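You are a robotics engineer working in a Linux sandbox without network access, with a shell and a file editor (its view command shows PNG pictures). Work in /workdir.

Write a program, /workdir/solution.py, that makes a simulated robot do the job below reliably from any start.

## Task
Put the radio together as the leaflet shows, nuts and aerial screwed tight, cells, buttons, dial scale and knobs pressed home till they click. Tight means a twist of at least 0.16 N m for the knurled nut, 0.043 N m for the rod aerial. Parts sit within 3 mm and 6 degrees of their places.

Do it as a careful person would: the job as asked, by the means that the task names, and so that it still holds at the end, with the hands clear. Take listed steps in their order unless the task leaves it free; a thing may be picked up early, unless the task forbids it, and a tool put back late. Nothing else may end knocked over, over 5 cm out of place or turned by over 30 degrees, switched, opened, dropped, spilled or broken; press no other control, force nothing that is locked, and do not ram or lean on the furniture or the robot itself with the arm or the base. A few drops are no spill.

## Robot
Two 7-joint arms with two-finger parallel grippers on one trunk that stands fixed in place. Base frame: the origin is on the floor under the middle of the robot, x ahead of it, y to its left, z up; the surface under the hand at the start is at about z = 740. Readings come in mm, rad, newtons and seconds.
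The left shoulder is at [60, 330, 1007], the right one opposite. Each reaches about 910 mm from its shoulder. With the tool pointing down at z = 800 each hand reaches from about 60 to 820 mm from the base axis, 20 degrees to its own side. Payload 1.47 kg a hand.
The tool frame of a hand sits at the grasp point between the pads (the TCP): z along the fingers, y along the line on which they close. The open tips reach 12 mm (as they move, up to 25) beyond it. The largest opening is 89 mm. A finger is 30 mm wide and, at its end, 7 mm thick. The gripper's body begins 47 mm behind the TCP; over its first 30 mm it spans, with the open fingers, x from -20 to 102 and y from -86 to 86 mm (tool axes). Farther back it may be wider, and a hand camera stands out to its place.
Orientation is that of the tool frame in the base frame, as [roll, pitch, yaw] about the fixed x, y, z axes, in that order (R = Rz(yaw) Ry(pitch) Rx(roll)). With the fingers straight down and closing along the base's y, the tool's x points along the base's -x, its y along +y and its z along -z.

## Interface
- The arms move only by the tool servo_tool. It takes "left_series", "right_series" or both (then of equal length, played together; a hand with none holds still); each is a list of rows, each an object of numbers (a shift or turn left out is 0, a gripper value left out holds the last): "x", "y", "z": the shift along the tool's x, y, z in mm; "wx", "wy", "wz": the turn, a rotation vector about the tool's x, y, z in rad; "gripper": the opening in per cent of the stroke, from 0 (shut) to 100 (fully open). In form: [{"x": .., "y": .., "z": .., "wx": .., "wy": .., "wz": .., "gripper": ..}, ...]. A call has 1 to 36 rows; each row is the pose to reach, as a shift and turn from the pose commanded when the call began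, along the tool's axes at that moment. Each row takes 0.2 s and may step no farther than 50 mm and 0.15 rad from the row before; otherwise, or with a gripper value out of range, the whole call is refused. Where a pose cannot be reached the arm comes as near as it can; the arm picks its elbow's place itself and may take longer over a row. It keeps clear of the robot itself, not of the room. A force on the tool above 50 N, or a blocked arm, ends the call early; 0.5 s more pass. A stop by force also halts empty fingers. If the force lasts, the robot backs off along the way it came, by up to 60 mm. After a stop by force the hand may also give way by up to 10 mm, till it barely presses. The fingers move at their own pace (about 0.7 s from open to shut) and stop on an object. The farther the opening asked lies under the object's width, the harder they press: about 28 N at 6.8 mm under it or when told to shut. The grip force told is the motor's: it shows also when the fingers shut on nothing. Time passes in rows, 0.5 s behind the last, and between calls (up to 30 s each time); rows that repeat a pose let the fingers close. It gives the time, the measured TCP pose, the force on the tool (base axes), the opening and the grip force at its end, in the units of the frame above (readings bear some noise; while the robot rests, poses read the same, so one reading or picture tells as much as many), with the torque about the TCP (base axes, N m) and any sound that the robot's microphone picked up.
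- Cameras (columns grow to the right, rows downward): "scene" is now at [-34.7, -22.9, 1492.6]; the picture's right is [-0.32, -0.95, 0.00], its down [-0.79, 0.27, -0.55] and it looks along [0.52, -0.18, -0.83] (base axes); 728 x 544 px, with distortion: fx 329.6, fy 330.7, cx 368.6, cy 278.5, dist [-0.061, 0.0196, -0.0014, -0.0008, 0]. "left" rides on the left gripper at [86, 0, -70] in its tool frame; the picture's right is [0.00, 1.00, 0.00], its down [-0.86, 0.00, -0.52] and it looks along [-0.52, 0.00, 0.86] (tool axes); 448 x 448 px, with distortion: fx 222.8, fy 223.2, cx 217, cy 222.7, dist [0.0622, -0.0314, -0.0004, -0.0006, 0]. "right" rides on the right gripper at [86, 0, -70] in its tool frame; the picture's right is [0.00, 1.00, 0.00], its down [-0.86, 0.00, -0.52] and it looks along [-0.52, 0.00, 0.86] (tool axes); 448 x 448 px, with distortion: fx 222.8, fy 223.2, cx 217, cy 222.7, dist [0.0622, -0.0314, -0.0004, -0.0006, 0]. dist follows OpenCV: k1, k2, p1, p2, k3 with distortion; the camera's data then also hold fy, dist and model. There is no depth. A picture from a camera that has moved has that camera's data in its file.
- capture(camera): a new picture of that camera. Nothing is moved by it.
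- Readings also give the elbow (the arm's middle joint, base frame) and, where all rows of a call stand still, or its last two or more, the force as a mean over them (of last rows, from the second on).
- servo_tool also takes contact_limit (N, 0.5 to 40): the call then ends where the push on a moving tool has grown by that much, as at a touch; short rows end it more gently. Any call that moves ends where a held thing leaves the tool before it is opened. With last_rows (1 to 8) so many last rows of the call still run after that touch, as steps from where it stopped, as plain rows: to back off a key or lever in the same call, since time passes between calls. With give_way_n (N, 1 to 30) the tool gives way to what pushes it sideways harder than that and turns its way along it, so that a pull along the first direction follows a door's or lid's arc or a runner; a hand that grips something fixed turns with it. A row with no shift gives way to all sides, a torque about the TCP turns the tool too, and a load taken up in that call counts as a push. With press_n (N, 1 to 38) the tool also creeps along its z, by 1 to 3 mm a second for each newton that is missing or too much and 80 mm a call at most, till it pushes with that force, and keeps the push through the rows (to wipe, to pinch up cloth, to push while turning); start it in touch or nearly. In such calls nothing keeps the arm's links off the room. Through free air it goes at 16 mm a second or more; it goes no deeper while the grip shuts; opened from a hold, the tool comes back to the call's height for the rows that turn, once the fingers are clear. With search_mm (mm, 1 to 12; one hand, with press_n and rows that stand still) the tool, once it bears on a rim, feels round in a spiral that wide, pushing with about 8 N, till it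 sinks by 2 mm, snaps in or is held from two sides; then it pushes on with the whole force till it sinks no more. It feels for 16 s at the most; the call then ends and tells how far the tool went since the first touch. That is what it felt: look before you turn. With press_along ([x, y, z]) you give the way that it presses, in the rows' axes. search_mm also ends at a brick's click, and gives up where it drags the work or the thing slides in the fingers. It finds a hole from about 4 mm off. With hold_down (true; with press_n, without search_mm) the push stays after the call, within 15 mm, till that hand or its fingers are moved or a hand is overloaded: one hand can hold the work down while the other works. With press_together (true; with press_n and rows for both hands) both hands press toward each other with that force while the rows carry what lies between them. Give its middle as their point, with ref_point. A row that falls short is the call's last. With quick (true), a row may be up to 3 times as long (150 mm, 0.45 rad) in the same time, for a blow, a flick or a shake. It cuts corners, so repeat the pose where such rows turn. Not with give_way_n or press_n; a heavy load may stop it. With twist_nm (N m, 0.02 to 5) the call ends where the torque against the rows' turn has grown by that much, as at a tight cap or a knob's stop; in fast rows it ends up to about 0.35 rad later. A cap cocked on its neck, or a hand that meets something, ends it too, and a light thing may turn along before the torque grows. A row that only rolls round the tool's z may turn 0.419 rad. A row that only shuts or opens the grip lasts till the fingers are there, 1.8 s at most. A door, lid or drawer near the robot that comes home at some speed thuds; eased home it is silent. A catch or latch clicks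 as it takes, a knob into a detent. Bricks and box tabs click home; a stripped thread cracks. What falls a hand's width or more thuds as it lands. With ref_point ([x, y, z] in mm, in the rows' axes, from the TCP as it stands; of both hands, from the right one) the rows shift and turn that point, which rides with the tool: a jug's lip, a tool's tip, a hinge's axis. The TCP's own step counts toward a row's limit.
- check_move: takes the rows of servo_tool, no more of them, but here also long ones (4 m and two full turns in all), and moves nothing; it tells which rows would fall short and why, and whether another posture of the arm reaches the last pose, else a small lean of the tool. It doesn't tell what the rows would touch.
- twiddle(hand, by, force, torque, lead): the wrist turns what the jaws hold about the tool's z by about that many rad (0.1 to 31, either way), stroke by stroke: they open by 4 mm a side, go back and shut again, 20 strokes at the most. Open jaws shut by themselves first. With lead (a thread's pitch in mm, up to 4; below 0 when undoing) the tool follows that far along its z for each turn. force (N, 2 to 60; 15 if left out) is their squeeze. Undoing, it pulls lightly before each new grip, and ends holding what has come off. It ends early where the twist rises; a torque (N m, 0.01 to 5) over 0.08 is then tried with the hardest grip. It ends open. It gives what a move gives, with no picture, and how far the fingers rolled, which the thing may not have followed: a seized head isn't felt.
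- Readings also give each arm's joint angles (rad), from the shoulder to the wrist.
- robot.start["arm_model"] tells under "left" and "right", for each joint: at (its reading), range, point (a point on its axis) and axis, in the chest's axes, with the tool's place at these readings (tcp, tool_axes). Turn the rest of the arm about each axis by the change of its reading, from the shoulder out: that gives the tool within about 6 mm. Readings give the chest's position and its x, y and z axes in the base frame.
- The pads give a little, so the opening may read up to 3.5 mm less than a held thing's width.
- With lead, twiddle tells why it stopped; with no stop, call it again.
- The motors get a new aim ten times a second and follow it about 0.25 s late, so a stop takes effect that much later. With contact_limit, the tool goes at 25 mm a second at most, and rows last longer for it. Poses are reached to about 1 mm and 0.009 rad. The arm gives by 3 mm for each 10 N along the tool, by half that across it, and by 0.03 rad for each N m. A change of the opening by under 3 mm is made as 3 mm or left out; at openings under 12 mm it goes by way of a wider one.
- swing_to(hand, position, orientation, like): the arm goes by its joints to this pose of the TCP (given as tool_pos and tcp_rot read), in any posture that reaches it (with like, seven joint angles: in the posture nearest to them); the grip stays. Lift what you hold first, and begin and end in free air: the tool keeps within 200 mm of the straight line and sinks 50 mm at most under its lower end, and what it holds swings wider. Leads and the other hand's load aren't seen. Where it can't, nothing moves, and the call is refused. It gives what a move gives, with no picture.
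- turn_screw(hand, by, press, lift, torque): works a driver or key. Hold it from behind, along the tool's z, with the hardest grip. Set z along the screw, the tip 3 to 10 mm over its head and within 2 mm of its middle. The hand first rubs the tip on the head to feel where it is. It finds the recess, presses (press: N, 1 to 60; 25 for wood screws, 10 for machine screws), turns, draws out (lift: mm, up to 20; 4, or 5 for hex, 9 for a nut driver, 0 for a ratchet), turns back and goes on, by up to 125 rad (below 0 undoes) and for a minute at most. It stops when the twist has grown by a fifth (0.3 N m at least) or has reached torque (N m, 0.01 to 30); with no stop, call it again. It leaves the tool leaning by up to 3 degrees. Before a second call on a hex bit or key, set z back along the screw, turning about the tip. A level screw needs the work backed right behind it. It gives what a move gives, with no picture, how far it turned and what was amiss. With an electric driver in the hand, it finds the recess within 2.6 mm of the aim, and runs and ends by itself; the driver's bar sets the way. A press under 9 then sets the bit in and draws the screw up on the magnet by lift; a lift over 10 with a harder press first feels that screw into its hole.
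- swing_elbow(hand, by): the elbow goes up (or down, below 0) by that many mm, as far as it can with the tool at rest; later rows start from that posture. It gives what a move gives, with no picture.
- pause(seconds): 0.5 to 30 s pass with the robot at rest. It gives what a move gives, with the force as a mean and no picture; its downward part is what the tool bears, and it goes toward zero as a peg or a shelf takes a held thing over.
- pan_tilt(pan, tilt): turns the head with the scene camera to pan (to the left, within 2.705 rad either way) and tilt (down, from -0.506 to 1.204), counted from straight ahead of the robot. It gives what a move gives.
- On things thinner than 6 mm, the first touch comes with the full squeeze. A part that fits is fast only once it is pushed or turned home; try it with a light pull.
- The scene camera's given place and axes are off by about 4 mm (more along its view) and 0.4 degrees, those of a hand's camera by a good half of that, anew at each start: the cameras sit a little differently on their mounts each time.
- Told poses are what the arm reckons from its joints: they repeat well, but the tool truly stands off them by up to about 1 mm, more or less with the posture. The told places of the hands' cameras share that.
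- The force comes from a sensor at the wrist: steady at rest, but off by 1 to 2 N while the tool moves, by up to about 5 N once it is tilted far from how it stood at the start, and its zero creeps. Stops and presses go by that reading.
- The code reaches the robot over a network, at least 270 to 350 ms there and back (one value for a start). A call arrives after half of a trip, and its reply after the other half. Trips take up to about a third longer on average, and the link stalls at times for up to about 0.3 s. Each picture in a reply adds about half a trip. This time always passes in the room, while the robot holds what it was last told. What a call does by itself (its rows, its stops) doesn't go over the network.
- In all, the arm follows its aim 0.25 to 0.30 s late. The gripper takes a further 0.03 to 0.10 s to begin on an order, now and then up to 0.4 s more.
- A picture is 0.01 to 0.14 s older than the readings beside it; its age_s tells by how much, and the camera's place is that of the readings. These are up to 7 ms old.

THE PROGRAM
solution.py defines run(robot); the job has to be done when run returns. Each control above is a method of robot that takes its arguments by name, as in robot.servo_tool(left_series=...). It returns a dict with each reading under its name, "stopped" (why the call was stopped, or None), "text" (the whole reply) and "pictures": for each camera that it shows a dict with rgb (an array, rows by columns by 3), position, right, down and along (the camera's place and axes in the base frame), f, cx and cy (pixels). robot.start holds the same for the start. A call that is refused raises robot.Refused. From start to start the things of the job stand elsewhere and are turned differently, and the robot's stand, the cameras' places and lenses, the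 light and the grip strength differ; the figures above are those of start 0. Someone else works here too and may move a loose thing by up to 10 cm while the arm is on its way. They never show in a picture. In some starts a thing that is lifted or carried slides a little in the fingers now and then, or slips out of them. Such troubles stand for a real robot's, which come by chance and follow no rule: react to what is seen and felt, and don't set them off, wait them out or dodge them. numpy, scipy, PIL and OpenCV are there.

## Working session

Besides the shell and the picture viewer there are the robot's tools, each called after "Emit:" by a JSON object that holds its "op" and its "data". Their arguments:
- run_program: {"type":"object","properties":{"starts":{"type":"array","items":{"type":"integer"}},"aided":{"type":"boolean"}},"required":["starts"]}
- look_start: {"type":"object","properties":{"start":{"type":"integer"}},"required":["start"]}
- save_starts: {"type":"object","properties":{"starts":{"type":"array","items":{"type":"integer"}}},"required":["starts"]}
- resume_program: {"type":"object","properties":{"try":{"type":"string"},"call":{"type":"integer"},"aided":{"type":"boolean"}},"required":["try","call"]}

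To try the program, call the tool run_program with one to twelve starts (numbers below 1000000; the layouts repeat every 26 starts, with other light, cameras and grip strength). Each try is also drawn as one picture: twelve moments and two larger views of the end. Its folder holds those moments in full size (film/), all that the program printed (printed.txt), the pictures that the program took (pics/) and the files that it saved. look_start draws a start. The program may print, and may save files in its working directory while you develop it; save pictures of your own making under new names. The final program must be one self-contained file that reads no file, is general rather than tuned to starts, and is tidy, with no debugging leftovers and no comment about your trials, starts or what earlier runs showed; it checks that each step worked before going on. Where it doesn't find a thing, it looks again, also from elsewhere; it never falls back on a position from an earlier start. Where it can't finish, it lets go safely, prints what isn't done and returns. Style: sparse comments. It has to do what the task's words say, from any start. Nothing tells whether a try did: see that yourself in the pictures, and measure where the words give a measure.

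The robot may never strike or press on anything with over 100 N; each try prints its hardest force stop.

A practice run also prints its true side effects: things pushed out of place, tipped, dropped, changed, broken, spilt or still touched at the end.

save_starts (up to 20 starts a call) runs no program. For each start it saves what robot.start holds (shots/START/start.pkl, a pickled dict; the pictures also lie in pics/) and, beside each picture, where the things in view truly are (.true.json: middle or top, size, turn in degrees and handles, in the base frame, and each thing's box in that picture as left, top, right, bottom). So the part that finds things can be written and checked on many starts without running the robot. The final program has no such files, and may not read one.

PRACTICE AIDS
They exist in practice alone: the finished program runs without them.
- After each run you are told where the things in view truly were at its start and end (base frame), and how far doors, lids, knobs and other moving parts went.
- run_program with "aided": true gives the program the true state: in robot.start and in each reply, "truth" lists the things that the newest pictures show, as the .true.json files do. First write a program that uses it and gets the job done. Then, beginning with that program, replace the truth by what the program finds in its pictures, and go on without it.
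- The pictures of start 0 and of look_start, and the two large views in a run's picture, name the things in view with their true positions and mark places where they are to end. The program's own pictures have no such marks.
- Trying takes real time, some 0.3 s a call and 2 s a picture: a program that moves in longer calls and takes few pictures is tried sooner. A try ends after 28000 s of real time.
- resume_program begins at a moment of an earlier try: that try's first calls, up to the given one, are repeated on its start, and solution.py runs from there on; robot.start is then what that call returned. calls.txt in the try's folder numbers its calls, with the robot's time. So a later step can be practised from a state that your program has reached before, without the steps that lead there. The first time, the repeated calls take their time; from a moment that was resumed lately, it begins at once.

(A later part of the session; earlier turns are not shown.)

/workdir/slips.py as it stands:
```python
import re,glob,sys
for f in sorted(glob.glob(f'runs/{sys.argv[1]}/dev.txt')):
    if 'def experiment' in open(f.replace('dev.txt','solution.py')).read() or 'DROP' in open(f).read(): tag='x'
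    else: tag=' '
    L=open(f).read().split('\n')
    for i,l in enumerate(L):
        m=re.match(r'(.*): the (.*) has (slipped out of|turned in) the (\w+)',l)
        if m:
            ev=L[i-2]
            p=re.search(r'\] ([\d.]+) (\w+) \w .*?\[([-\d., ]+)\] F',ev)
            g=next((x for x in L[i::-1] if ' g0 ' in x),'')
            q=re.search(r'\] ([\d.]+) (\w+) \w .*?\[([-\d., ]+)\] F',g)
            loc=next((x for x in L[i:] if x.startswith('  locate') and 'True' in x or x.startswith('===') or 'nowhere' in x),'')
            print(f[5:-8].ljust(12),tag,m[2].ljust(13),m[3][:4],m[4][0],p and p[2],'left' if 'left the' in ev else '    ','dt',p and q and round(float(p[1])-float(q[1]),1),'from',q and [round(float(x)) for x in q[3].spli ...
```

```bash
cd /workdir && grep -n -B12 -A6 UNFREE runs/036_start53/dev.txt | cut -c1-170 | sed -e 's/hardest press.*//' | head -70; python3 slips.py '036*' | cut -c1-250
```

```text
478-    [397] 727.0 servo l 3   [319.8, 120.0, 813.3] F [-0.2, 0.1, 0.5] w 61.9 
479-    [398] capture left
480-  locate amplifier True 0.81 [331.41 114.78 745.15] moved [ 1.41 -5.22  0.  ] tilt 90.0 
481-    [399] 728.9 servo l 1  g62 [326.1, 114.6, 793.3] F [-0.5, 0.0, 0.5] w 61.9 
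482-    [400] 730.9 servo l 6 {'contact_limit': 5}  [326.6, 114.2, 765.7] F [0.0, 0.1, 0.7] w 61.9 
483-    [401] 732.5 servo l 2  g0 [326.5, 114.4, 765.8] F [-0.4, 0.0, 0.6] w 43.9 
484-    [402] 733.9 servo l 3   [326.0, 114.7, 806.1] F [-0.3, -0.2, 0.6] w 43.9 
485-  meet 0.8750100587779426 [467.61 -29.83 966.05] [-0.75 -0.43 -0.5 ] [-0.43 -0.25  0.87] [ 0.43  0.25 -0.87 -0.5   0.87  0.  ]
486-    [403] 737.1 swing r    [329.6, -640.3, 1060.7] F [0.0, 0.1, -0.2] w 63.1 
487-    [404] 738.4 servo l 2   [325.8, 114.0, 870.3] F [0.0, 0.0, 0.4] w 43.9 
488-    [405] 743.5 swing l    [467.7, -30.5, 965.7] F [0.2, 0.2, 3.4] w 43.9 
489-    [406] 744.9 servo r 1  g20 [330.0, -640.3, 1060.5] F [0.0, -0.5, -0.1] w 19.2 
490:  UNFREE
491-    [407] 746.2 servo r 1   [329.7, -639.7, 1079.8] F [0.3, -0.6, 0.3] w 19.2 
492-    [408] 749.5 swing r    [498.9, -70.5, 1092.2] F [-0.1, -0.1, 0.2] w 19.2 
493-    [409] capture right
494:  UNFREE
495-    [410] 752.5 swing r    [371.4, -143.8, 1080.0] F [0.4, -0.1, 0.5] w 19.2 
496-    [411] 753.9 servo r 3   [371.7, -143.9, 1007.7] F [0.0, -0.1, 0.1] w 19.2 
497-    [412] capture right
498-    [413] 756.6 servo r 3   [416.1, -66.7, 1041.4] F [0.0, -0.1, 0.5] w 19.2 
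499-    [414] capture right
500-    [415] 758.4 pause r  {'seconds': 0.5}  [416.1, -66.8, 1041.6] F [0.2, -0.5, 0.4] w 19.2 
036_start35    yellow button slip r swing left dt 6.5 from [698, -173, 770] at [604, -264, 952]  True 0.61 [ 721.43 -302.23 754.57] moved [115.95 -36.68 4.57] tilt 180.0 
036_start35    dial scale    slip r servo      dt 15.8 from [535, -41, 776] at [413, -334, 877]  True 0.69 [ 411.47 -333.48 851.04] moved [-2.14 -0.23 2.69] tilt 0.0 BARE
036_start37    handle        slip r servo left dt 1.6 from [396, -330, 793] at [395, -330, 834]  True 0.7 [ 395.93 -330.82 758.35] moved [0.58 0.02 8.35] tilt 0.0 
036_start37    aerial        slip r swing left dt 6.7 from [704, -156, 823] at [680, -222, 1000]  True 0.4 [ 601.79 -228.34 751.11] moved [-78.22 -11.85 1.11] tilt 90.0 
036_start37    aerial        slip l swing left dt 5.7 from [333, -152, 767] at [363, -128, 864]  True 0.48 [ 305.59 -132.17 746.57] moved [-78.65 -25.74 -3.43] tilt 90.0 
036_start42    panel         slip r servo left dt 3.5 from [592, -559, 776] at [592, -559, 930]  True 0.74 [ 584.57 -558.44 750. ] moved [-35.68 4.32 0. ] tilt 0.0 
036_start49    cell          slip l servo left dt 10.6 from [846, 65, 769] at [390, -125, 793]  True 0.66 [ 390.55 -119.58 752.44] moved [0.16 1.91 2.44] tilt 0.0 
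036_start49    cell          slip r servo left dt 1.7 from [386, -119, 774] at [387, -119, 814]  True 0.73 [ 390.11 -118.77 752.44] moved [-1.63 0.78 2.44] tilt 0.0 
036_start50    handle        slip r servo left dt 1.9 from [657, -373, 793] at [656, -373, 834]  True 0.64 [ 652.72 -377.09 758.35] moved [-3.73 -4.21 8.35] tilt 0.0 
036_start50    handle        slip r servo left dt 3.2 from [653, -378, 793] at [652, -377, 931]  True 0.48 [ 630.07 -380.43 748.1 ] moved [-21.82 -3.38 -1.9 ] tilt 90.0 
036_start50    volume knob   slip r servo left dt 3.0 from [584, -361, 770] at [583, -362, 886]  True 0.67 [ 600.94 -366.43 751.14] moved [15.34 -5.36 1.14] tilt 12.8 
036_start53    transformer   slip r servo left dt 1.8 from [700, -50, 780] at [700, -50, 820]  True 0.53 [704.74 -72.06 746.55] moved [ 0.6 -22.2 -3.45] tilt 90.0 
036_start53    speaker       slip l swing left dt 5.9 from [833, -33, 775] at [830, -34, 994] rmer True 0.4 [704.77 -72.56 746.55] moved [ 0.76 -0.48 -3.45] tilt 90.0 
036_start53    transformer   slip r swing left dt 4.7 from [475, 148, 779] at [536, 37, 940]  True 0.6 [536.66 58.84 750.9 ] moved [-0.45 0.79 0. ] tilt 0.0 
036_start53    speaker       slip r servo left dt 4.1 from [821, -44, 774] at [821, -45, 870]  True 0.81 [839.76 -48.2 750.25] moved [3.84 0.24 0.25] tilt 0.0 
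036_start53    speaker       slip r swing left dt 7.7 from [433, -50, 979] at [495, -264, 941]  True 0.77 [ 503.55 -285.67 750.25] moved [ -2.97 -31.27 -7.75] tilt 180.0 
036_start53    cell          slip r servo left dt 1.6 from [600, -230, 782] at [600, -230, 824]  True 0.71 [ 604.18 -232.71 760.44] moved [-1.11 -2.35 2.44] tilt 0.0 
```

```bash
cd /workdir && grep -n -B8 -A10 -E "fingers found|met something" runs/036_start38/dev.txt | sed -e 's/hardest press.*//' | cut -c1-170 | grep -v capture | head -70
```

```text
110-    [88] 190.5 servo l 3   [356.9, 63.7, 826.3] F [-0.3, 0.7, 0.6] w 44.4 
112-  locate speaker True 0.85 [359.36  61.11 750.25] moved [-0.64  1.11  0.  ] tilt 0.0 
113-    [90] 193.3 servo l 1  g44 [359.5, 61.0, 806.5] F [0.0, 0.5, 0.6] w 44.4 
114-    [91] 195.3 servo l 6 {'contact_limit': 5}  [359.7, 61.0, 778.0] F [-0.5, 0.6, 0.4] w 44.4 
115-    [92] 197.1 servo l 2  g0 [359.7, 61.0, 778.3] F [-0.2, 0.6, 0.3] w 0.0 
116-    [93] 198.6 servo l 1  g44 [359.7, 61.0, 778.3] F [-0.3, 0.5, 0.6] w 44.0 
117-    [94] 199.7 servo l 1   [358.8, 61.4, 806.1] F [0.3, 0.1, 0.4] w 44.0 
118:speaker: the fingers found 0.0 mm, not the speaker
119-    [95] 201.4 servo l 4   [362.7, 56.2, 923.3] F [-0.2, 0.5, 0.0] w 44.0 
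121-  locate speaker True 0.69 [292.02   3.91 750.25] moved [-67.34 -57.2    0.25] tilt 0.0 
122-    [97] 205.1 swing l    [221.5, 41.9, 870.2] F [0.1, 0.7, 0.2] w 44.0 
123-    [98] 206.1 servo l 1   [221.7, 41.7, 851.4] F [0.1, 0.4, 0.5] w 44.0 
125-    [100] 208.2 servo l 3   [287.9, 6.2, 826.4] F [-0.1, 0.4, 0.1] w 44.0 
127-  locate speaker True 0.82 [291.42   4.06 750.25] moved [-0.6   0.15  0.  ] tilt 0.0 
128-    [102] 211.0 servo l 1  g44 [291.8, 3.7, 806.1] F [-0.2, 0.4, 0.3] w 44.0 
--
861-  locate tuning knob True 0.78 [697.64  16.13 756.  ] moved [-0.53 -0.37  0.  ] tilt 0.0 
862-  tight [7. 7. 6. 4.]
863-    [648] 1400.1 servo l 1  g46 [696.9, 16.2, 809.8] F [1.0, 0.9, 1.3] w 45.6 
864-    [649] 1401.4 servo l 2 {'contact_limit': 6}  [698.1, 16.6, 802.1] F [0.4, 0.9, 0.6] w 45.6 
865-    [650] 1403.1 servo l 6 {'contact_limit': 5}  [696.9, 16.0, 789.0] F [-0.2, 0.8, 1.4] w 45.6 stopped in row 5 (left hand): the force on the tool changed by as much
866-    [651] 1404.5 servo l 3 {'contact_limit': 5}  [697.7, 16.0, 788.9] F [0.7, 0.8, 1.1] w 45.6 stopped in row 2 (left hand): the force on the tool changed by as much 
867-    [652] 1405.7 servo l 1   [698.3, 15.9, 802.4] F [0.6, 0.8, 0.9] w 45.6 
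868:tuning knob: the left hand met something over the tuning knob
869-    [653] 1407.2 servo l 2   [698.1, 16.7, 870.0] F [0.1, 1.4, 0.8] w 45.6 
870-    [654] 1409.7 swing l    [639.5, 49.8, 918.5] F [0.6, 1.6, 0.2] w 45.6 
872-  locate tuning knob True 0.54 [699.24  15.53 756.  ] moved [ 1.6 -0.6 -2. ] tilt 0.0 
873-  fetch tuning knob 
874-    [656] 1415.8 swing l    [629.0, 15.6, 870.1] F [0.7, 0.7, 0.8] w 45.6 
875-    [657] 1416.9 servo l 1   [628.9, 16.2, 862.3] F [0.4, 0.6, 1.2] w 45.6 
877-    [659] 1418.7 servo l 1   [629.1, 16.4, 869.3] F [0.0, 0.9, 0.5] w 45.6 
878-    [660] 1420.3 swing l    [685.6, 17.6, 870.1] F [0.4, 1.1, 0.6] w 45.6 
```

```bash
cd /workdir && cat src/60_world.py src/15_colour.py src/20_shape.py
```

```text
# ---------------------------------------------------------------- what lies where

LARGE = ['tray', 'leaflet', 'cabinet', 'panel', 'chassis', 'handle']
SMALL = ['cell', 'cell', 'cell', 'rod', 'speaker', 'amplifier', 'tuner', 'dial scale', 'nut', 'nut',
         'red button', 'blue button', 'yellow button', 'tuning knob', 'volume knob', 'transformer', 'aerial']
GOOD = 0.35


def around(point, radius):
    return lambda points: np.linalg.norm((points - point)[..., :2], axis=-1) < radius


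def levelled(T, height=TABLE):
    return pose((*T[:2, 3], height)) @ turn(Z, heading(T[:3, 0]))


def unspun(thing):
    """A round part's pose, spun about its axis so that its y axis is level."""
    R = thing.pose[:3, :3]
    if thing.kind in ROLLERS or thing.kind in ROUND:
        axis = R[:, 0 if thing.kind in ROLLERS else 2]
        y = unit(np.cross(Z, axis) + 1e-6 * R[:, 1])
        R = np.c_[axis, y, np.cross(axis, y)] if thing.kind in ROLLERS else np.c_[np.cross(y, axis), y, axis]
    return pose(thing.pose[:3, 3], rot(rotvec(R)))


def right_way(thing, views, others, before):
    """The thing as found, or its look-alike the other way round or up where the pictures speak for that."""
    kind = thing.kind
    if kind == 'dial scale':
        up = thing if thing.pose[2, 2] > 0 else settle(Thing(kind, upside_down(thing)), views, others, 0.05 * (thing.pose[2, 2] > -0.9999) + 1e-3)
        if blank_side(up.pose, views):
            thing.pose = upside_down(thing) if up is thing else thing.pose
        else:
            thing.pose = max((up.pose @ S for S in spins(Z, 2)), key=lambda T: redness(kind, T, views))
    elif kind in TWO_WAY:
        flipped = settle(Thing(kind, thing.pose @ turn(Z, 180), thing.shape), views, others, 0.03 * (abs(thing.pose[2, :3]).max() < 0.9999))
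        if kind in TELLS and abs(facing(thing, views)) > 0.03:
            return thing if facing(thing, views) > 0 else flipped
        return max((thing, flipped), key=lambda find: find.quality if before is None else find.pose[:3, 0] @ before[:3, 0])
    elif kind in BOARDS and not racked(thing):
        thing.pose = board_way(thing, views, before)
    elif kind in CAPS and bore_down(thing, views) < 0:
        thing.pose = upside_down(thing)
    elif kind == 'nut':
        flipped = settle(Thing(kind, upside_down(thing)), views, others, 0.1 * (abs(thing.pose[2, :3]).max() < 0.9999))
        return max((thing, flipped), key=lambda find: find.quality * sum(len(view.visible_edges(find.shape, find.pose, others)) for view in views))
    return thing


class World:
    def __init__(self):
        self.things, self.doubt, self.failures = [Thing(kind) for kind in LARGE + SMALL], 0, []
        self.table = np.array([600, -290])

    def first(self, kind):
        return next(thing for thing in self.things if thing.kind == kind)

    def besides(self, *these):
        return [thing for thing in self.things if thing not in these and thing.pose is not None]

    def radio(self):
        return [thing for thing in self.besides() if thing.mounted]

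    def from_edge(self, points):
        """How far inside the table's outline points are."""
        return (TABLE_SIZE / 2 - np.abs(points[..., :2] - self.table)).min(-1)

    def measure_table(self, views):
        """Places the table by the near and left edges of its colour."""
        points = np.concatenate([view.table_points(np.argwhere((view.on_table > 4.6) & (view.fingers == 0))[::3, ::-1]) for view in views])
        (xs, across), (ys, along) = (np.unique(cells, return_counts=True) for cells in np.unique((points[:, :2] / 6).round(), axis=0).T)
        self.table = 6 * np.array([xs[across > 50].min(), ys[along > 40].max()]) + TABLE_SIZE / 2 * (1, -1)

    def move_radio(self, base, T):
        change = T @ inv(base.pose)
        for thing in self.radio():
            thing.pose = change @ thing.pose

    def close_up(self):
        """From here on the chassis stands for itself with the cabinet on, and what is inside is out of sight."""
        for thing in self.besides(self.first('chassis')):
            thing.pose = None if thing.mounted else thing.pose
        self.first('chassis').shape = shape_of('case')

    def decks(self, kind):
        """The things on which a part of this kind may lie, each with the height of its top."""
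        return [(thing, thing.pose[2, 3] + DECKS[thing.kind]) for thing in self.besides()
                if thing.kind in DECKS and thing.kind != kind and kind not in FLAT]

    def levels(self, kind):
        """The heights at which a part may rest: on the table, on a deck or on what stands on the chassis."""
        return [TABLE, *(top for _, top in self.decks(kind))] * 4 + [TABLE + height for height in (24, 37, 51, 64, 80, 92, 110) if self.radio()]

    def ground(self, points, kind, below=np.inf):
        height = np.full(np.shape(points)[:-1], TABLE)
        for deck, top in self.decks(kind):
            if top < below:
                height = np.maximum(height, top * (np.abs(apply(inv(deck.pose), points)[..., :2]) < deck.shape.high[:2]).all(-1))
        return height

    def laid_flat(self, thing):
        """The nearest pose in which one of the thing's axes is plumb and it lies on the ground if it nearly does."""
        T = unspun(thing)
        axis = T[:3, np.abs(T[2, :3]).argmax()]
        flat = Thing(thing.kind, pose(thing.middle, align(axis, Z * np.sign(axis[2])) @ T[:3, :3]) @ pose(-thing.shape.middle))
        height = lowest(flat) - self.ground(thing.middle, thing.kind, thing.middle[2])
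        return shifted(flat.pose, -Z * height * (height < 4))

    def find(self, thing, views, inside=lambda points: True, least=GOOD / 2, enough=GOOD + 0.1):
        """Searches the free pixels for a thing, and moves it to the best find if that is good enough."""
        best, others, tray = Thing(thing.kind), self.besides(thing), self.first('tray')
        home = tray.pose @ HOMES[thing.kind] if tray.pose is not None and thing.kind in HOMES else None
        hints = [T for T in (thing.pose, home, thing.seat) if T is not None and inside(T[:3, 3])]
        for count, keep, lean in ((1500, 6, 0), (4000, 10, 0.5), (4000, 10, 0.15)):
            if best.quality < enough:
                found = search(thing.kind, views, self, inside, others, () if lean else hints, count, keep, lean * (thing.kind not in FLAT))
                found = [find for find in found if find.quality > best.quality + lean / 10 and (thing.kind not in BOARDS or find.pose[2, 2] > -0.7)]
                best = found[0] if found else best
        if best.pose is None:
            return False
        if thing.kind in BOARDS:
            best = right_way(best, views, others, thing.pose)
        if thing.kind not in FLAT and not racked(best):
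            flat = settle(Thing(thing.kind, self.laid_flat(best)), views, others)
            if flat.quality > best.quality - (0.1 if gap(flat.pose, unspun(best))[1] < (20 if thing.kind in CAPS else 6) else 0.03):
                flat.pose, best = self.laid_flat(flat), flat
        best = right_way(best, views, others, thing.pose)
        if best.quality >= least:
            thing.pose, thing.quality = shifted(unspun(best), Z * max(0, TABLE - lowest(best))), best.quality
        return best.quality >= least

    def discover(self, things, views):
        """Finds things in turn; what is known and each good find are kept out of the searches."""
        known = self.besides(*things)
        for thing in things:
            for view in views:
                view.cover(known)
            thing.pose, thing.quality = None, 0
            if self.find(thing, views) and (thing.quality > GOOD or thing.kind in LARGE):
                known.append(thing)

    def room(self, points, thing):
        """How far points, seen from above, lie from the table's edge and from all but one thing."""
        flat = points * (1, 1, 0)
        gaps = [other.shape.distance(apply(inv(other.pose), flat + Z * (lowest(other) + 3))) for other in self.besides(thing)]
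        return np.min([self.from_edge(points), *gaps], axis=0)

    def distances(self, points, things):
        """How far each point is from the table, the walls and things."""
        walls = (self.table - points[:, :2]) * (1, -1) + TABLE_SIZE / 2
        return np.min([points[:, 2] - TABLE, *walls.T, *(thing.shape.distance(apply(inv(thing.pose), points)) for thing in things)], axis=0)

    def clearance(self, points, things, limit=30.0):
        """How far points stay from the table, the walls and things, up to the limit."""
        low, high = points.min(0), points.max(0)
        least = min(limit, *self.distances(np.array([low, high]), []))
        for thing in things:
            shape, middle = thing.shape, thing.middle
            if np.linalg.norm(middle - np.clip(middle, low, high)) < shape.radius + least:
                local = apply(inv(thing.pose), points)
                local = local[(np.abs(local - shape.middle) < shape.high - shape.middle + max(least, 0)).all(1)]
                if len(local):
                    least = min(least, shape.distance(local[::len(local) // 4000 + 1]).min())
        return least


# Colours relative to the table top, as logarithms: brightness, red and blue over green; then their spreads
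# in brightness, saturation and hue.
COLOURS = {
    'table': (-0.08, 0, 0, 0.27, 0.035, 0.025), 'wood': (-0.08, 0.3, -0.16, 0.22, 0.05, 0.035), 'paper': (0, 0.13, 0.09, 0.45, 0.07, 0.07),
    'grey': (-0.38, 0.1, 0.15, 0.35, 0.03, 0.03), 'dark': (-1.05, 0.11, 0.13, 0.33, 0.05, 0.06), 'steel': (-0.15, 0.11, 0.11, 0.45, 0.04, 0.05),
    'light': (-0.08, 0.1, 0.15, 0.36, 0.03, 0.03), 'iron': (-0.65, 0.09, 0.11, 0.4, 0.05, 0.08), 'red': (-0.47, 1.02, 0.04, 0.3, 0.26, 0.08),
    'yellow': (-0.1, 0.26, -0.81, 0.4, 0.25, 0.05), 'blue': (-0.43, -0.24, 0.6, 0.28, 0.2, 0.06), 'navy': (-0.76, -0.16, 0.67, 0.28, 0.17, 0.08),
    'brass': (-0.45, 0.29, -0.65, 0.38, 0.14, 0.055), 'copper': (-0.6, 0.64, -0.49, 0.36, 0.2, 0.06), 'cream': (0.22, 0.15, 0.02, 0.2, 0.025, 0.025),
    'ivory': (0.2, 0.16, -0.15, 0.3, 0.06, 0.04), 'maroon': (-1.05, 0.72, -0.02, 0.38, 0.19, 0.07), 'olive': (-0.35, 0.1, -0.05, 0.3, 0.05, 0.04),
    'brown': (-0.47, 0.42, -0.07, 0.2, 0.08, 0.045), 'amber': (-0.65, 0.47, -0.4, 0.33, 0.18, 0.08), 'green': (-0.95, -0.2, -0.3, 0.35, 0.16, 0.18),
    'chrome': (-0.2, 0.15, 0, 0.45, 0.13, 0.07)}
NEUTRAL = np.array([0.1, 0.14])
MATERIALS = [*COLOURS, 'plain', 'rough']



# ---------------------------------------------------------------- shapes

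def box(x0, x1, y0, y1, z0, z1):
    return np.array(list(itertools.product((x0, x1), (y0, y1), (z0, z1))), float)


def slab(x, y, z0, z1, at=(0, 0)):
    return box(at[0] - x / 2, at[0] + x / 2, at[1] - y / 2, at[1] + y / 2, z0, z1)


def lathe(*profile, at=(0, 0), sides=32):
    """A convex body of revolution about z from (radius, height) pairs."""
    a = (np.arange(sides) + 0.5) * 2 * np.pi / sides
    return np.concatenate([np.c_[at[0] + r * np.cos(a), at[1] + r * np.sin(a), np.full(sides, z)] for r, z in profile])


def disc(r, z0, z1, at=(0, 0), sides=32):
    return lathe((r, z0), (r, z1), at=at, sides=sides)


def outline(x, y, r, steps=6):
    corners = ((1, 1), (-1, 1), (-1, -1), (1, -1))
    return np.array([(sx * (x / 2 - r) + r * np.cos(a), sy * (y / 2 - r) + r * np.sin(a))
                     for k, (sx, sy) in enumerate(corners) for a in (k + np.arange(steps + 1) / steps) * np.pi / 2])


def extrude(points, z0, z1):
    return np.concatenate([np.c_[points, np.full(len(points), z)] for z in (z0, z1)])


class Shape:
    """A union of convex solids, each given as (corner points, material), with samples of its edges and faces."""

    def __init__(self, solids, spacing=2.0):
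        self.solids = solids
        self.corners = np.concatenate([points for points, _ in solids])
        planes, edges, faces, first = [], [], [], 0
        for points, material in solids:
            hull = ConvexHull(points)
            equations = hull.equations
            planes.append(equations[np.unique(equations.round(4) + 0.0, axis=0, return_index=True)[1]])
            colour = MATERIALS.index(material)
            for i, triangle in enumerate(hull.simplices):
                faces.append((*(triangle + first), *equations[i, :3], colour))
                for k, j in enumerate(hull.neighbors[i]):
                    if j > i and material != 'rough' and equations[i, :3] @ equations[j, :3] < 0.9999:
                        edges.append((*(np.delete(triangle, k) + first), *equations[i, :3], *equations[j, :3], colour))
            first += len(points)
        self.planes = np.concatenate(planes)
        self.starts = np.cumsum([0] + [len(p) for p in planes[:-1]])
        self._sample_edges(np.reshape(edges, (-1, 9)), spacing)
        self._sample_faces(np.array(faces), spacing)
        self.low, self.high = self.corners.min(0), self.corners.max(0)
        self.middle = (self.low + self.high) / 2
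        self.radius = np.linalg.norm(self.corners - self.middle, axis=1).max()

    def _sample_edges(self, edges, spacing):
        ends = edges[:, :2].astype(int)
        length = np.linalg.norm(np.subtract(*self.corners[ends.T]), axis=1)
        count = np.where(length < 0.35, 0, np.maximum(np.round(length / spacing), 1)).astype(int)
        edge = np.repeat(np.arange(len(edges)), count)
        share = (np.arange(len(edge)) - np.repeat(np.cumsum(count) - count, count) + 0.5) / count[edge]
        a, b = self.corners[ends[edge].T]
        at, n1, n2 = a + (b - a) * share[:, None], edges[edge, 2:5], edges[edge, 5:8]
        crease = (n1 * n2).sum(1) < 0.85
        out = unit(n1 + n2)
        beside = [self.distance(at + 0.12 * unit(n - m * (n * m).sum(1)[:, None]) - 0.03 * m) < 0 for n, m in ((n1, n2), (n2, n1))]
        free = self.distance(at + 0.2 * out) > 0
        keep = (self.distance(at) > -0.02) & ~(crease & free & (beside[0] | beside[1]))
        keep &= free | (self.distance(at + 0.2 * unit(n1 - n2)) > 0.02) | (self.distance(at + 0.2 * unit(n2 - n1)) > 0.02)
        self.edge_ends, self.edge_share = ends[edge][keep], share[keep]
        self.edge, self.along, self.n1, self.n2 = at[keep], unit(b - a)[keep], n1[keep], n2[keep]
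        self.crease, self.edge_length = crease[keep], (length / np.maximum(count, 1))[edge][keep]

    def _sample_faces(self, faces, spacing):
        a, b, c = self.corners[faces[:, :3].astype(int).T]
        area = np.cumsum(np.linalg.norm(np.cross(b - a, c - a), axis=1) / 2)
        n = int(area[-1] / spacing ** 2) + 1
        k = np.arange(n) + 0.5
        face = np.searchsorted(area, k / n * area[-1])
        u, v = (k * 0.7548777 % 1)[:, None], (k * 0.5698403 % 1)[:, None]
        u, v = np.where(u + v > 1, 1 - u, u), np.where(u + v > 1, 1 - v, v)
        at, normal = a[face] + u * (b - a)[face] + v * (c - a)[face], faces[face, 3:6]
        keep = np.flatnonzero(self.distance(at + 0.03 * normal) > 0)
        keep = keep[np.argsort(keep * 0.618034 % 1)]
        self.face, self.normal, self.material = at[keep], normal[keep], faces[face[keep], 6].astype(int)
        self.area = area[-1] * len(keep) / n

    def distance(self, points):
        """A lower bound of each point's distance from the shape; below zero inside it."""
        heights = np.asarray(points, np.float32) @ self.planes[:, :3].T.astype(np.float32) + self.planes[:, 3].astype(np.float32)
        return np.maximum.reduceat(heights, self.starts, axis=1).min(1)

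    def hides(self, points, eye):
        """Which points are hidden from the eye by this shape."""
        normals, offsets = self.planes[:, :3].T.astype(np.float32), self.planes[:, 3].astype(np.float32) + 0.12
        here = points.astype(np.float32) @ normals + offsets
        slope = eye.astype(np.float32) @ normals + offsets - here
        t = -here / np.where(np.abs(slope) < 1e-6, 1e-6, slope)
        enter = np.maximum.reduceat(np.where(slope <= -1e-6, t, 0), self.starts, axis=1)
        leave = np.minimum.reduceat(np.where(slope > -1e-6, t, 1), self.starts, axis=1)
        return (np.maximum(enter, 0) < np.minimum(leave, 1)).any(1)

    def edges_seen(self, eye):
        to_eye = unit(eye - self.edge)
        f1, f2 = (to_eye * self.n1).sum(1), (to_eye * self.n2).sum(1)
        seen = np.flatnonzero((f1 * f2 < 0) | self.crease & (np.maximum(f1, f2) > 0))
        return seen[~self.hides(self.edge[seen], eye)]
```

```bash
cd /workdir && cat src/50_vision.py
```

```text
# ---------------------------------------------------------------- seeing

RANDOM = np.random.default_rng(0)
OPPONENTS = np.float32([[0.4, 1, 0], [0.45, -1, -1], [0.15, 0, 1]])


class Thing:
    def __init__(self, kind, T=None, shape=None):
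        self.kind, self.shape, self.pose = kind, shape or shape_of(kind), T
        self.mounted, self.quality, self.seat = False, 0.0, None

    @property
    def middle(self):
        return apply(self.pose, self.shape.middle)


def lowest(thing):
    return apply(thing.pose, thing.shape.corners)[:, 2].min()


def racked(thing):
    return thing.kind in BOARDS and thing.pose[2, 2] > 0.95


def upside_down(thing):
    return thing.pose @ pose(2 * thing.shape.middle[2] * Z) @ turn(X, 180)


def likelihood(colours, material):
    """Density of log colours under a material, which shade darkens and highlights wash out."""
    mean, spread = np.array(COLOURS[material][:3], np.float32), np.array(COLOURS[material][3:], np.float32)
    hue = mean[1:] - NEUTRAL
    along = unit(hue) if np.linalg.norm(hue) > 0.1 else np.array([1, 0])
    axes = np.array([[1, 0, 0], [0, *along], [0, -along[1], along[0]]]).T / spread
    distance = np.square((colours - mean) @ axes.astype(np.float32)) @ np.ones(3, np.float32)
    return (1 + distance / 8) ** -5.5 / (15 * spread.prod())


class View:
    """A hand camera's picture, with its edges, its colours and the pixels that are spoken for."""

    def __init__(self, arm, picture):
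        self.arm, self.rgb, self.opening = arm, picture['rgb'], round(max(arm.width, 0))
        self.told = pose(picture['position'], rot(rotvec(np.transpose([picture[k] for k in ('right', 'down', 'along')]))))
        arm.eyes.append(apply(inv(arm.tool), picture['position']))
        self.tool = self.told @ inv(pose(np.mean(arm.eyes, 0), MOUNT[:3, :3]))
        self.focal, self.centre = np.float32([picture['f'], picture['fy']]), np.float32([picture['cx'], picture['cy']])
        self.lens = [float(k) for k in picture['dist'][:4]]
        smooth = cv2.GaussianBlur(self.rgb.astype(np.float32), (0, 0), 0.6)
        root = np.sqrt(smooth / 255 + 0.02)
        self.gx, self.gy = cv2.Scharr(root, -1, 1, 0) / 32, cv2.Scharr(root, -1, 0, 1) / 32
        self.fingers = self.silhouette(fingers(self.opening).solids, self.tool, 7)
        self.fingers[381:] = 1
        self.colours = np.log((smooth / self.table_colour(smooth) + 0.06) / 1.06) @ OPPONENTS
        self.blank = (smooth.max(2) > 240) | (np.abs(self.colours - (-1.1, 0, 0)) < (0.35, 0.06, 0.06)).all(2)  # glare or deep shade
        self.on_table = 0.3 * likelihood(self.colours, 'table') + 0.12
        self.decks, self.behind, self.maps = [], self.on_table, {}
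        self.cover([])

    @property
    def pose(self):
        return self.told @ self.arm.mount

    def table_colour(self, image):
        """The table's colour here: the cast is the camera's own, the exposure changes from picture to picture."""
        colours = np.log(image[:256:4, ::4].reshape(-1, 3) + 1) @ OPPONENTS
        if self.arm.cast is None:
            self.arm.cast = np.median(colours[colours[:, 1] + 0.5 * colours[:, 2] < -0.04], axis=0)
        green = colours[(np.abs(colours - self.arm.cast) < (0.6, 0.05, 0.05)).all(1)]
        brightness = np.percentile(green[:, 0], 60) if len(green) > 200 else self.arm.cast[0]
        return np.exp(np.float32([brightness, *self.arm.cast[1:]]) @ np.linalg.inv(OPPONENTS))

    def pixels(self, local):
        x, y = (local[..., k] / np.maximum(local[..., 2], 5) for k in (0, 1))
        k1, k2, p1, p2 = self.lens
        r2 = np.minimum(x * x + y * y, 2.2)
        scale = 1 + r2 * (k1 + k2 * r2) + 2 * (p1 * y + p2 * x)
        return np.stack([x * scale + p2 * r2, y * scale + p1 * r2], -1) * self.focal + self.centre

    def project(self, points):
        return self.pixels(apply(inv(self.pose), points))

    def rays(self, pixels):
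        flat = (pixels - self.centre) / self.focal
        for _ in range(3):
            flat = flat + (pixels - self.pixels(np.c_[flat, np.ones(len(flat))] * 100)) / self.focal
        return np.c_[flat, np.ones(len(flat))] @ self.pose[:3, :3].T

    def table_points(self, pixels):
        rays, eye = self.rays(pixels), self.pose[:3, 3]
        return eye + rays * (TABLE - eye[2]) / np.minimum(rays[:, 2:], -0.01)

    def draw(self, image, solids, T):
        to_camera = inv(self.pose) @ T
        for points, _ in solids:
            local = apply(to_camera, points)
            if local[:, 2].max() > 20:
                cv2.fillConvexPoly(image, cv2.convexHull(np.round(self.pixels(local)).astype(np.int32)), 1)

    def silhouette(self, solids, T, blur):
        mask = np.zeros(self.rgb.shape[:2], np.uint8)
        self.draw(mask, solids, T)
        return cv2.dilate(mask, np.ones((blur, blur)))

    def cover(self, things, bare=()):
        """Leaves the fingers, the room and known things out of searches; the tray and bare decks count as background."""
        height, width = self.fingers.shape
        room = self.arm.world.from_edge(self.table_points(np.mgrid[2:height:4, 2:width:4].reshape(2, -1).T[:, ::-1])) < 16
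        mask = np.zeros_like(self.fingers)
        for thing in things:
            if thing not in bare and self.shows(thing.middle, thing.shape.radius):
                self.draw(mask, COVERS.get(thing.kind, thing.shape.solids), thing.pose)
        self.taken = self.fingers | cv2.resize(room.reshape(height // 4, -1).astype(np.uint8), (width, height)) | cv2.dilate(mask, np.ones((5, 5)))
        decks = [thing for thing in things if thing.kind == 'tray' or thing in bare]
        if decks != self.decks:
            self.decks, self.behind, self.maps = decks, self.on_table + self.on_decks(decks), {}

    def on_decks(self, decks):
        """For each pixel, the density of its colour if it shows the topmost deck there."""
        density = 0
        for deck in sorted(decks, key=lowest):
            solids = GROUNDS.get(deck.kind, deck.shape.solids)
            density = density * cv2.dilate(1 - self.silhouette(solids, deck.pose, 1), np.ones((7, 7)))
            for material in COLOURS.keys() & {material for _, material in solids}:
                mask = self.silhouette([solid for solid in solids if solid[1] == material], deck.pose, 11)
                density = density + mask * likelihood(self.colours, material) * (0.33 if material == 'wood' else 0.7)
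        return density

    def shows(self, point, radius=0):
        x, y, z = apply(inv(self.pose), point)
        return max(abs(x), abs(y)) < z + 1.4 * radius

    def evidence(self, material):
        """For each pixel, how much more it looks like the material than like what things lie on."""
        if material not in self.maps:
            ratio = np.log((likelihood(self.colours, material) + 0.03) / self.behind)
            self.maps = dict([*self.maps.items()][-7:] + [(material, np.clip(ratio, 2 * self.blank - 2, 2).astype(np.float32))])
        return self.maps[material]

    def blobs(self, material, radius):
        """The free pixels of a material, without areas of it that are far too large for a part of that radius."""
        mask = (self.evidence(material) > 0.7) & (self.taken == 0)
        size = int(4.5 * radius * self.focal[0] / (self.pose[2, 3] - TABLE))
        return np.argwhere(mask & (cv2.blur(mask.astype(np.float32), (size, size)) < 0.3 + radius / 200))[:, ::-1]

    def lookup(self, image, pixels):
        """Values at pixels, and which of those are free; 0 elsewhere."""
        size = np.array(self.taken.shape[::-1])
        index = np.clip(pixels + 0.5, 0, size - 1).astype(np.int32)
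        column, row = index[..., 0], index[..., 1]
        free = (column > 0) & (row > 0) & (column < size[0] - 1) & (self.taken[row, column] == 0)
        return image[row, column] * free, free

    def score(self, shape, poses, samples):
        """For each pose of a shape: the colour evidence summed over it, its free pixels and all its pixels."""
        to_camera = (inv(self.pose) @ poses).astype(np.float32)
        R, p = to_camera[:, :3, :3].transpose(0, 2, 1), to_camera[:, None, :3, 3]
        local, normal = shape.face[:samples].astype(np.float32) @ R + p, shape.normal[:samples].astype(np.float32) @ R
        area = np.maximum(-np.einsum('ijk,ijk->ij', local, normal), 0) / np.maximum(local[..., 2], 20) ** 3
        area *= self.focal.prod() * shape.area / area.shape[1]
        pixels, total, seen = self.pixels(local), 0, 0
        for k in np.unique(shape.material[:samples]):
            if MATERIALS[k] in COLOURS:
                chosen = shape.material[:samples] == k
                values, free = self.lookup(self.evidence(MATERIALS[k]), pixels[:, chosen])
                total, seen = total + (values * area[:, chosen]).sum(1), seen + (free * area[:, chosen]).sum(1)
        return np.array([total, seen, area.sum(1)])

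    def visible_edges(self, shape, T, others):
        """Indices of the edge samples that nothing hides."""
        eye = self.pose[:3, 3]
        index = shape.edges_seen(apply(inv(T), eye))
        pixels = self.project(apply(T, shape.edge[index]))
        index = index[(pixels > 3).all(1) & (pixels < (self.rgb.shape[1] - 4, 384)).all(1)]
        sight = apply(T, shape.middle) - eye
        for other, U in [(fingers(self.opening), self.tool)] + [(thing.shape, thing.pose) for thing in others]:
            offset = apply(U, other.middle) - eye
            aside = offset - sight * np.clip(offset @ sight / (sight @ sight), 0, 1)
            if len(index) and np.linalg.norm(aside) < other.radius + shape.radius:
                index = index[~other.hides(apply(inv(U) @ T, shape.edge[index]), apply(inv(U), eye))]
        return index

    def match(self, camera, points, along, window):
        """Normals of projected edge samples, how far along them the picture's edges lie, their strength and length."""
        local = apply(inv(camera), points)
        at = self.pixels(local)
        tangent = (self.pixels(local + 0.01 * along @ camera[:3, :3]) - at) * 100
        normal, steps = unit(tangent)[:, ::-1] * (1, -1), np.arange(-window - 0.5, window + 0.6, 0.5)
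        line = (at[:, None] + steps[:, None] * normal[:, None]).astype(np.float32)
        gx, gy = (cv2.remap(g, line, None, cv2.INTER_CUBIC) for g in (self.gx, self.gy))
        nx, ny = normal.T[:, :, None, None].astype(np.float32)
        across, lengthwise = np.linalg.norm(gx * nx + gy * ny, axis=2), np.linalg.norm(gx * ny - gy * nx, axis=2)
        inner = across[:, 1:-1]
        peaks = (inner >= across[:, :-2]) & (inner > across[:, 2:]) & (inner > 1.5 * lengthwise[:, 1:-1])
        merit = peaks * np.sqrt(inner) * np.exp(-1.1 * (steps[1:-1] / window) ** 2)
        best = merit.argmax(1) + 1
        a, b, c = (across[np.arange(len(best)), best + k] for k in (-1, 0, 1))
        offset = steps[best] + 0.25 * (a - c) / np.minimum(a - 2 * b + c, -1e-9)
        pull = np.c_[normal * self.focal, -(normal * (at - self.centre)).sum(1)] / local[:, 2:] @ camera[:3, :3].T
        return pull, offset, (merit.max(1) > 0) * b * b / (b * b + 0.018 ** 2), np.minimum(np.linalg.norm(tangent, axis=1), 4)


def fit(things, views, others=(), windows=(3, 2, 1.5, 1.2), freedom=(5, 5, 5, 0.3, 0.3, 0.3), calibrate=False, sway=0.3, axes=np.eye(3)):
    """Moves the things so that their edges lie on the pictures' edges, and returns the share of each one's that does.

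    The cameras may sway a little from their told places; with calibrate, their common mount is corrected too."""
    arm, first = views[0].arm, 6 * len(things) + 6
    spread = np.r_[np.tile(freedom, len(things)), np.repeat((4, 0.006) if calibrate else (1e-4, 1e-7), 3),
                   np.tile(np.repeat((sway, sway / 300), 3), len(views))]
    total, edges = np.zeros(len(spread)), {}
    for count, window in enumerate(windows):
        H, g, rows = np.diag(spread ** -2.0), -total / spread ** 2, []
        for (t, thing), (v, view) in itertools.product(enumerate(things), enumerate(views)):
            shape, T = thing.shape, thing.pose
            if count % 2 == 0:
                hiding = [other for other in (*things, *others) if other is not thing]
                edges[t, v] = view.visible_edges(shape, T, hiding) if view.shows(thing.middle, shape.radius) else []
            index = edges[t, v]
            if len(index):
                camera, points = nudged(view.pose, total[first + 6 * v:][:6]), apply(T, shape.edge[index])
                pull, offset, strength, length = view.match(camera, points, shape.along[index] @ T[:3, :3].T * shape.edge_length[index, None], window)
                swing, R = np.cross(points - camera[:3, 3], pull), camera[:3, :3]
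                J = np.c_[pull @ axes, np.cross(points - thing.middle, pull) @ axes, -pull @ R, -swing @ R, -pull, -swing]
                rows.append((t, np.r_[6 * t:6 * t + 6, first - 6:first, first + 6 * v:first + 6 * v + 6], J, offset, strength * length, length))
        step = np.zeros(len(spread))
        for _ in range(4):
            A, b = H.copy(), g.copy()
            for _, columns, J, offset, weight, _ in rows:
                weighted = J.T * (weight / (1 + ((offset - J @ step[columns]) / (0.3 * window)) ** 2))
                A[np.ix_(columns, columns)] += weighted @ J
                b[columns] += weighted @ offset
            step = np.linalg.solve(A, b)
        total += step
        for t, thing in enumerate(things):
            thing.pose = nudged(thing.pose @ pose(thing.shape.middle), (step[6 * t:6 * t + 6].reshape(2, 3) @ axes.T).ravel()) @ pose(-thing.shape.middle)
        arm.mount = arm.mount @ nudged(np.eye(4), step[first - 6:first])
    found, whole = np.zeros(len(things)), np.full(len(things), 10.0)
    for t, columns, J, offset, weight, length in rows:
        found[t] += weight @ np.exp(-0.5 * ((offset - J @ step[columns]) / 0.6) ** 2)
        whole[t] += length.sum()
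    return found / whole


def scatter(poses, shape, spread):
    """Random variations of poses, turned about the shape's middle."""
    steps = RANDOM.normal(size=(len(poses), 6)) * spread
    varied = poses.copy()
    varied[:, :3, :3] = rot(steps[:, 3:]) @ poses[:, :3, :3]
    varied[:, :3, 3] += steps[:, :3] + (poses[:, :3, :3] - varied[:, :3, :3]) @ shape.middle
    return varied


def climb(shape, poses, views, spread, rounds=7, crowd=40, samples=200):
    """Moves each pose to where the pictures' colours suit the shape best."""
    for k in range(rounds):
        tried = scatter(np.repeat(poses, crowd, 0), shape, np.asarray(spread) * 0.72 ** k)
        tried[::crowd] = poses
        merit = sum(view.score(shape, tried, samples)[0] for view in views).reshape(-1, crowd)
        best = tried.reshape(-1, crowd, 4, 4)[np.arange(len(poses))[:, None], np.argsort(-merit, axis=1)[:, :4]]
        poses = best.mean(1)
        poses[:, :3, :3] = rot(rotvec(poses[:, :3, :3]))
        poses[:, :3, 3] += (best[..., :3, :3].mean(1) - poses[:, :3, :3]) @ shape.middle
    return poses


def colour_fit(thing, views):
    """Mean colour evidence over a thing, and from 0 to 1 whether enough of it shows."""
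    total, seen, whole = np.hstack([view.score(thing.shape, thing.pose[None], 600) for view in views])
    return total.sum() / (seen.sum() + 15), seen.sum() / (seen.sum() + 40) * min(0.55 + (seen / (whole + 1)).max(), 1)


def spill(thing, views):
    """The share of a thing's surroundings that has its main colours too, as it would have inside something larger."""
    alike, whole = 0, 10
    materials = [MATERIALS[k] for k in np.flatnonzero(np.bincount(thing.shape.material) > 0.2 * len(thing.shape.material))]
    for view in views:
        if view.shows(thing.middle, thing.shape.radius):
            mask = view.silhouette(thing.shape.solids, thing.pose, 5)
            ring = (cv2.dilate(mask, np.ones((7, 7))) > mask) & (view.taken == 0)
            alike += np.any([view.evidence(m)[ring] > 1 for m in materials if m in COLOURS], axis=0).sum()
            whole += ring.sum()
    return alike / whole


def judge(thing, views, edges):
    """How well the pictures bear out a thing's pose, from 0 to about 0.8."""
    colour, shown = colour_fit(thing, views)
    return edges * np.clip(colour + 1, 0, 2.2) / 2.2 * shown * np.clip(1.1 - 1.5 * spill(thing, views), 0, 1)


def redness(kind, T, views):
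    """Above 0 where the pictures show a part's red patch where this pose has it, below 0 where they show that it isn't there."""
    points, normal, limit = TELLS[kind]
    points, votes = apply(T, points), 0
    for view in views:
        squareness = unit(view.pose[:3, 3] - points.mean(0)) @ T[:3, :3] @ normal
        if squareness > 0.18 and view.shows(points.mean(0), 50):
            red, free = view.lookup(view.colours[..., 1], view.project(points))
            votes += min(2 * squareness, 1) * np.mean(free * np.clip(red - limit, -0.3, 0.3))
    return votes


def facing(thing, views):
    """Above 0 where the pictures show a two-way part the right way round, below 0 where they show it reversed."""
    return redness(thing.kind, thing.pose, views) - redness(thing.kind, thing.pose @ turn(Z, 180), views)


def blank_side(T, views):
    """Whether the pictures are sharp enough for the line along the dial scale's face, and do not show it."""
    points, contrasts = apply(T, [[(x, y, 3.5) for y in np.arange(-3.5, 3.6, 0.5)] for x in range(-24, 25, 3)]), []
    for view in views:
        sight = view.pose[:3, 3] - T[:3, 3]
        brightness, free = view.lookup(view.colours[..., 0], view.project(points))
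        if sight @ T[:3, 2] / (sight @ sight) > 1 / 330 and free.all(1).sum() > 4:
            profile = brightness[free.all(1)].mean(0)
            contrasts.append((np.minimum(profile[:-8], profile[8:]) - profile[4:-4]).max())
    return max(contrasts, default=1) < 0.05


def board_way(thing, views, before):
    """The one of a bare board's four look-alike poses that has the components where they are seen, or else the one it had."""
    ends = np.eye(4), pose(Z * thing.shape.high[2]) @ turn(Y, 180)

    def votes(T):
        facing_views = [view for view in views if unit(view.pose[:3, 3] - thing.middle) @ T[:3, 1] < -0.3 and view.shows(thing.middle)]
        return sum(view.lookup(view.evidence(colour), view.project(apply(T, box(x - 1.5, x + 1.5, -10, -8, z - 1.5, z + 1.5))))[0].mean() - 0.3
                   for view in facing_views for x, z, colour in COMPONENTS[thing.kind]) - (0 if before is None else gap(T, before)[1] / 400)

    return max((thing.pose @ end @ S for end in ends for S in spins(Z, 2)), key=votes)


def bore_down(thing, views):
    """Above 0 where the pictures show a bore in a cap's foot or none in its top, below 0 where it is the other way round."""
    votes = 0
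    for view, (sign, z) in itertools.product(views, ((1, 0), (-1, thing.shape.high[2]))):
        squareness = -sign * unit(view.pose[:3, 3] - apply(thing.pose, Z * z)) @ thing.pose[:3, 2]
        if squareness > 0.35 and view.shows(thing.middle):
            core, rim = (view.lookup(view.colours[..., 0], view.project(apply(thing.pose, lathe((r, z)))))[0] for r in (1, 5.5))
            votes += sign * squareness * np.clip(np.percentile(rim, 30) - core.mean() - 0.15, -0.15, 0.15)
    return votes


def settle(thing, views, others, tilt=0.0):
    """Fits and judges a thing that may lean by about so much, or lies flat on the ground."""
    freedom = (5, 5, 4, tilt, tilt, 0.2) if tilt else (5, 5, 0.1 if thing.shape.radius > 80 else 1, 1e-3, 1e-3, 0.2)
    if racked(thing):
        freedom = (5, 5, 0.1, 0.03, 1e-3, 0.2)
    windows = (10, 8, 6, 5, 4, 3, 2, 1.2) if thing.shape.radius > 150 else (6, 5, 4, 3, 2, 1.2) if thing.shape.radius > 35 else (4, 3, 2, 1.2)
    thing.quality = judge(thing, views, fit([thing], views, others, windows, freedom, axes=levelled(thing.pose)[:3, :3])[0])
    return thing


def resting_poses(kind, views, world, inside, count, lean):
    """Random poses that put the part on the ground under pixels of its colour: upright, or with a lean lying any way."""
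    shape, material = shape_of(kind), SOLIDS[kind][0][1]
    faces = shape.face[shape.material == MATERIALS.index(material)]
    pixels = [view.blobs(material, shape.radius) for view in views]
    pixels = [p[RANDOM.integers(len(p), size=min(10 * len(p), 9000))] if len(p) else p for p in pixels]
    rays = np.concatenate([view.rays(p) for view, p in zip(views, pixels)])
    eyes = np.concatenate([np.tile(view.pose[:3, 3], (len(p), 1)) for view, p in zip(views, pixels)])
    n = len(rays)
    if not n:
        return np.zeros((0, 4, 4))
    rests = np.array([align(up, Z) for up in (UPS[kind][0], *UPS[kind])] if lean else [np.eye(3)])
    leaning = RANDOM.normal(size=(n, 3)) * (lean, lean, 0) * (RANDOM.random((n, 1)) < 0.5)
    headings = RANDOM.uniform(*(HEADINGS.get(kind, (-180, 180)) if not lean else (-180, 180)), (n, 1))
    R = rot(leaning) @ rot(headings * DEG * Z) @ rests[RANDOM.integers(len(rests), size=n)]
    spot = np.einsum('nij,nj->ni', R, faces[RANDOM.integers(len(faces), size=n)])
    height = spot[:, 2] - (R[:, 2] @ shape.corners[::len(shape.corners) // 150 + 1].T).min(1)
    level = RANDOM.choice(world.levels(kind), n)
    at = eyes + rays * ((height + level - eyes[:, 2]) / np.minimum(rays[:, 2], -0.05))[:, None]
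    agreed = sum(view.lookup(view.evidence(material), view.project(at))[0] for view in views)
    poses = np.tile(np.eye(4), (n, 1, 1))
    poses[:, :3, :3], poses[:, :3, 3] = R, at - spot
    ground = world.ground(at - spot + R @ shape.middle, kind)
    borne = (level > ground - 4) & ((level < ground + 4) | (ground > ALOFT))
    return RANDOM.permutation(poses[inside(at - spot) & (agreed > 0.7) & borne])[:count]


def search(kind, views, world, inside, others, hints=(), count=1500, keep=6, lean=0.0):
    """Candidates for a part with their qualities, best first."""
    shape = shape_of(kind)
    poses = resting_poses(kind, views, world, inside, count, lean)
    size, upright = shape.radius, not lean and (shape.radius > 95 or kind in BOARDS)
    chosen = list(hints)
    if len(poses):
        merit = sum(view.score(shape, poses, 60)[0] for view in views)
        middles = poses[:, :3, :3] @ shape.middle + poses[:, :3, 3]
        while len(chosen) < keep + len(hints) and merit.max() > 0:
            best = merit.argmax()
            chosen.append(poses[best])
            near = np.linalg.norm(middles - middles[best], axis=1) < size
            merit[near] *= 0.6
            merit[near & (np.einsum('nij,ij->n', poses[:, :3, :3], poses[best, :3, :3]) > 2.7)] = 0
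    showing = [view for view in views if any(view.shows(T[:3, 3], size) for T in chosen)]
    if not showing:
        return []
    tilt = 0 if upright else lean / 2
    poses = climb(shape, np.array(chosen), showing, (size / 6, size / 6, 8 * tilt, tilt, tilt, 0.25), *((11, 30, 500) if upright else (7, 40, 200)))
    found = []

    def weigh(T, tilt):
        thing = Thing(kind, T)
        if colour_fit(thing, views)[0] > -0.5 and not any(np.abs(apply(T, shape.corners) - apply(U.pose, shape.corners)).max() < 1.5 for U in found):
            settle(thing, views, others, tilt)
            sunk = world.ground(apply(thing.pose, shape.corners), kind, thing.middle[2]) - apply(thing.pose, shape.corners)[:, 2]
            top = world.ground(thing.middle, kind)
            thing.quality *= np.clip(1.1 - sunk.max() / 20, 0, 1) * (thing.middle[2] > top - 5 if top > ALOFT else sunk.max() > -22)
            found.append(thing)
            found.sort(key=lambda find: -find.quality)

    for T in [*hints, *poses]:
        weigh(T, 0 if upright else tilt + 0.05)
    for _ in range(6 if lean and found else 0):
        weigh(scatter(found[0].pose[None], shape, np.repeat((1 + size / 50, 0.07), 3))[0], 0.3)
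    return found
```

```bash
cd /workdir && cat ed.py; grep -n "squeeze" src/*.py; python3 -m pyflakes --version 2>&1 | head -1; python3 -m pylint --version 2>&1 | head -1
```

```text
import os
def sub(f,a,b,n=1):
    f=f if os.path.exists(f) else [g for g in ('src/'+x for x in os.listdir('src')) if g[4:].startswith(f)][0]
    s=open(f).read(); assert s.count(a)>=1,(f,a); assert n==0 or s.count(a)==1,('many',f,a); open(f,'w').write(s.replace(a,b))

def block(f,start,end,new):
    f=[g for g in ('src/'+x for x in os.listdir('src')) if g[4:].startswith(f)][0]
    s=open(f).read(); a=s.index(start); b=s.index(end,a+1) if end else len(s); open(f,'w').write(s[:a]+new+s[b:])
src/40_arm.py:50:        self.squeeze = reply[self.side + '_grasp_force']
python3.13: No module named pyflakes
python3.13: No module named pylint
```

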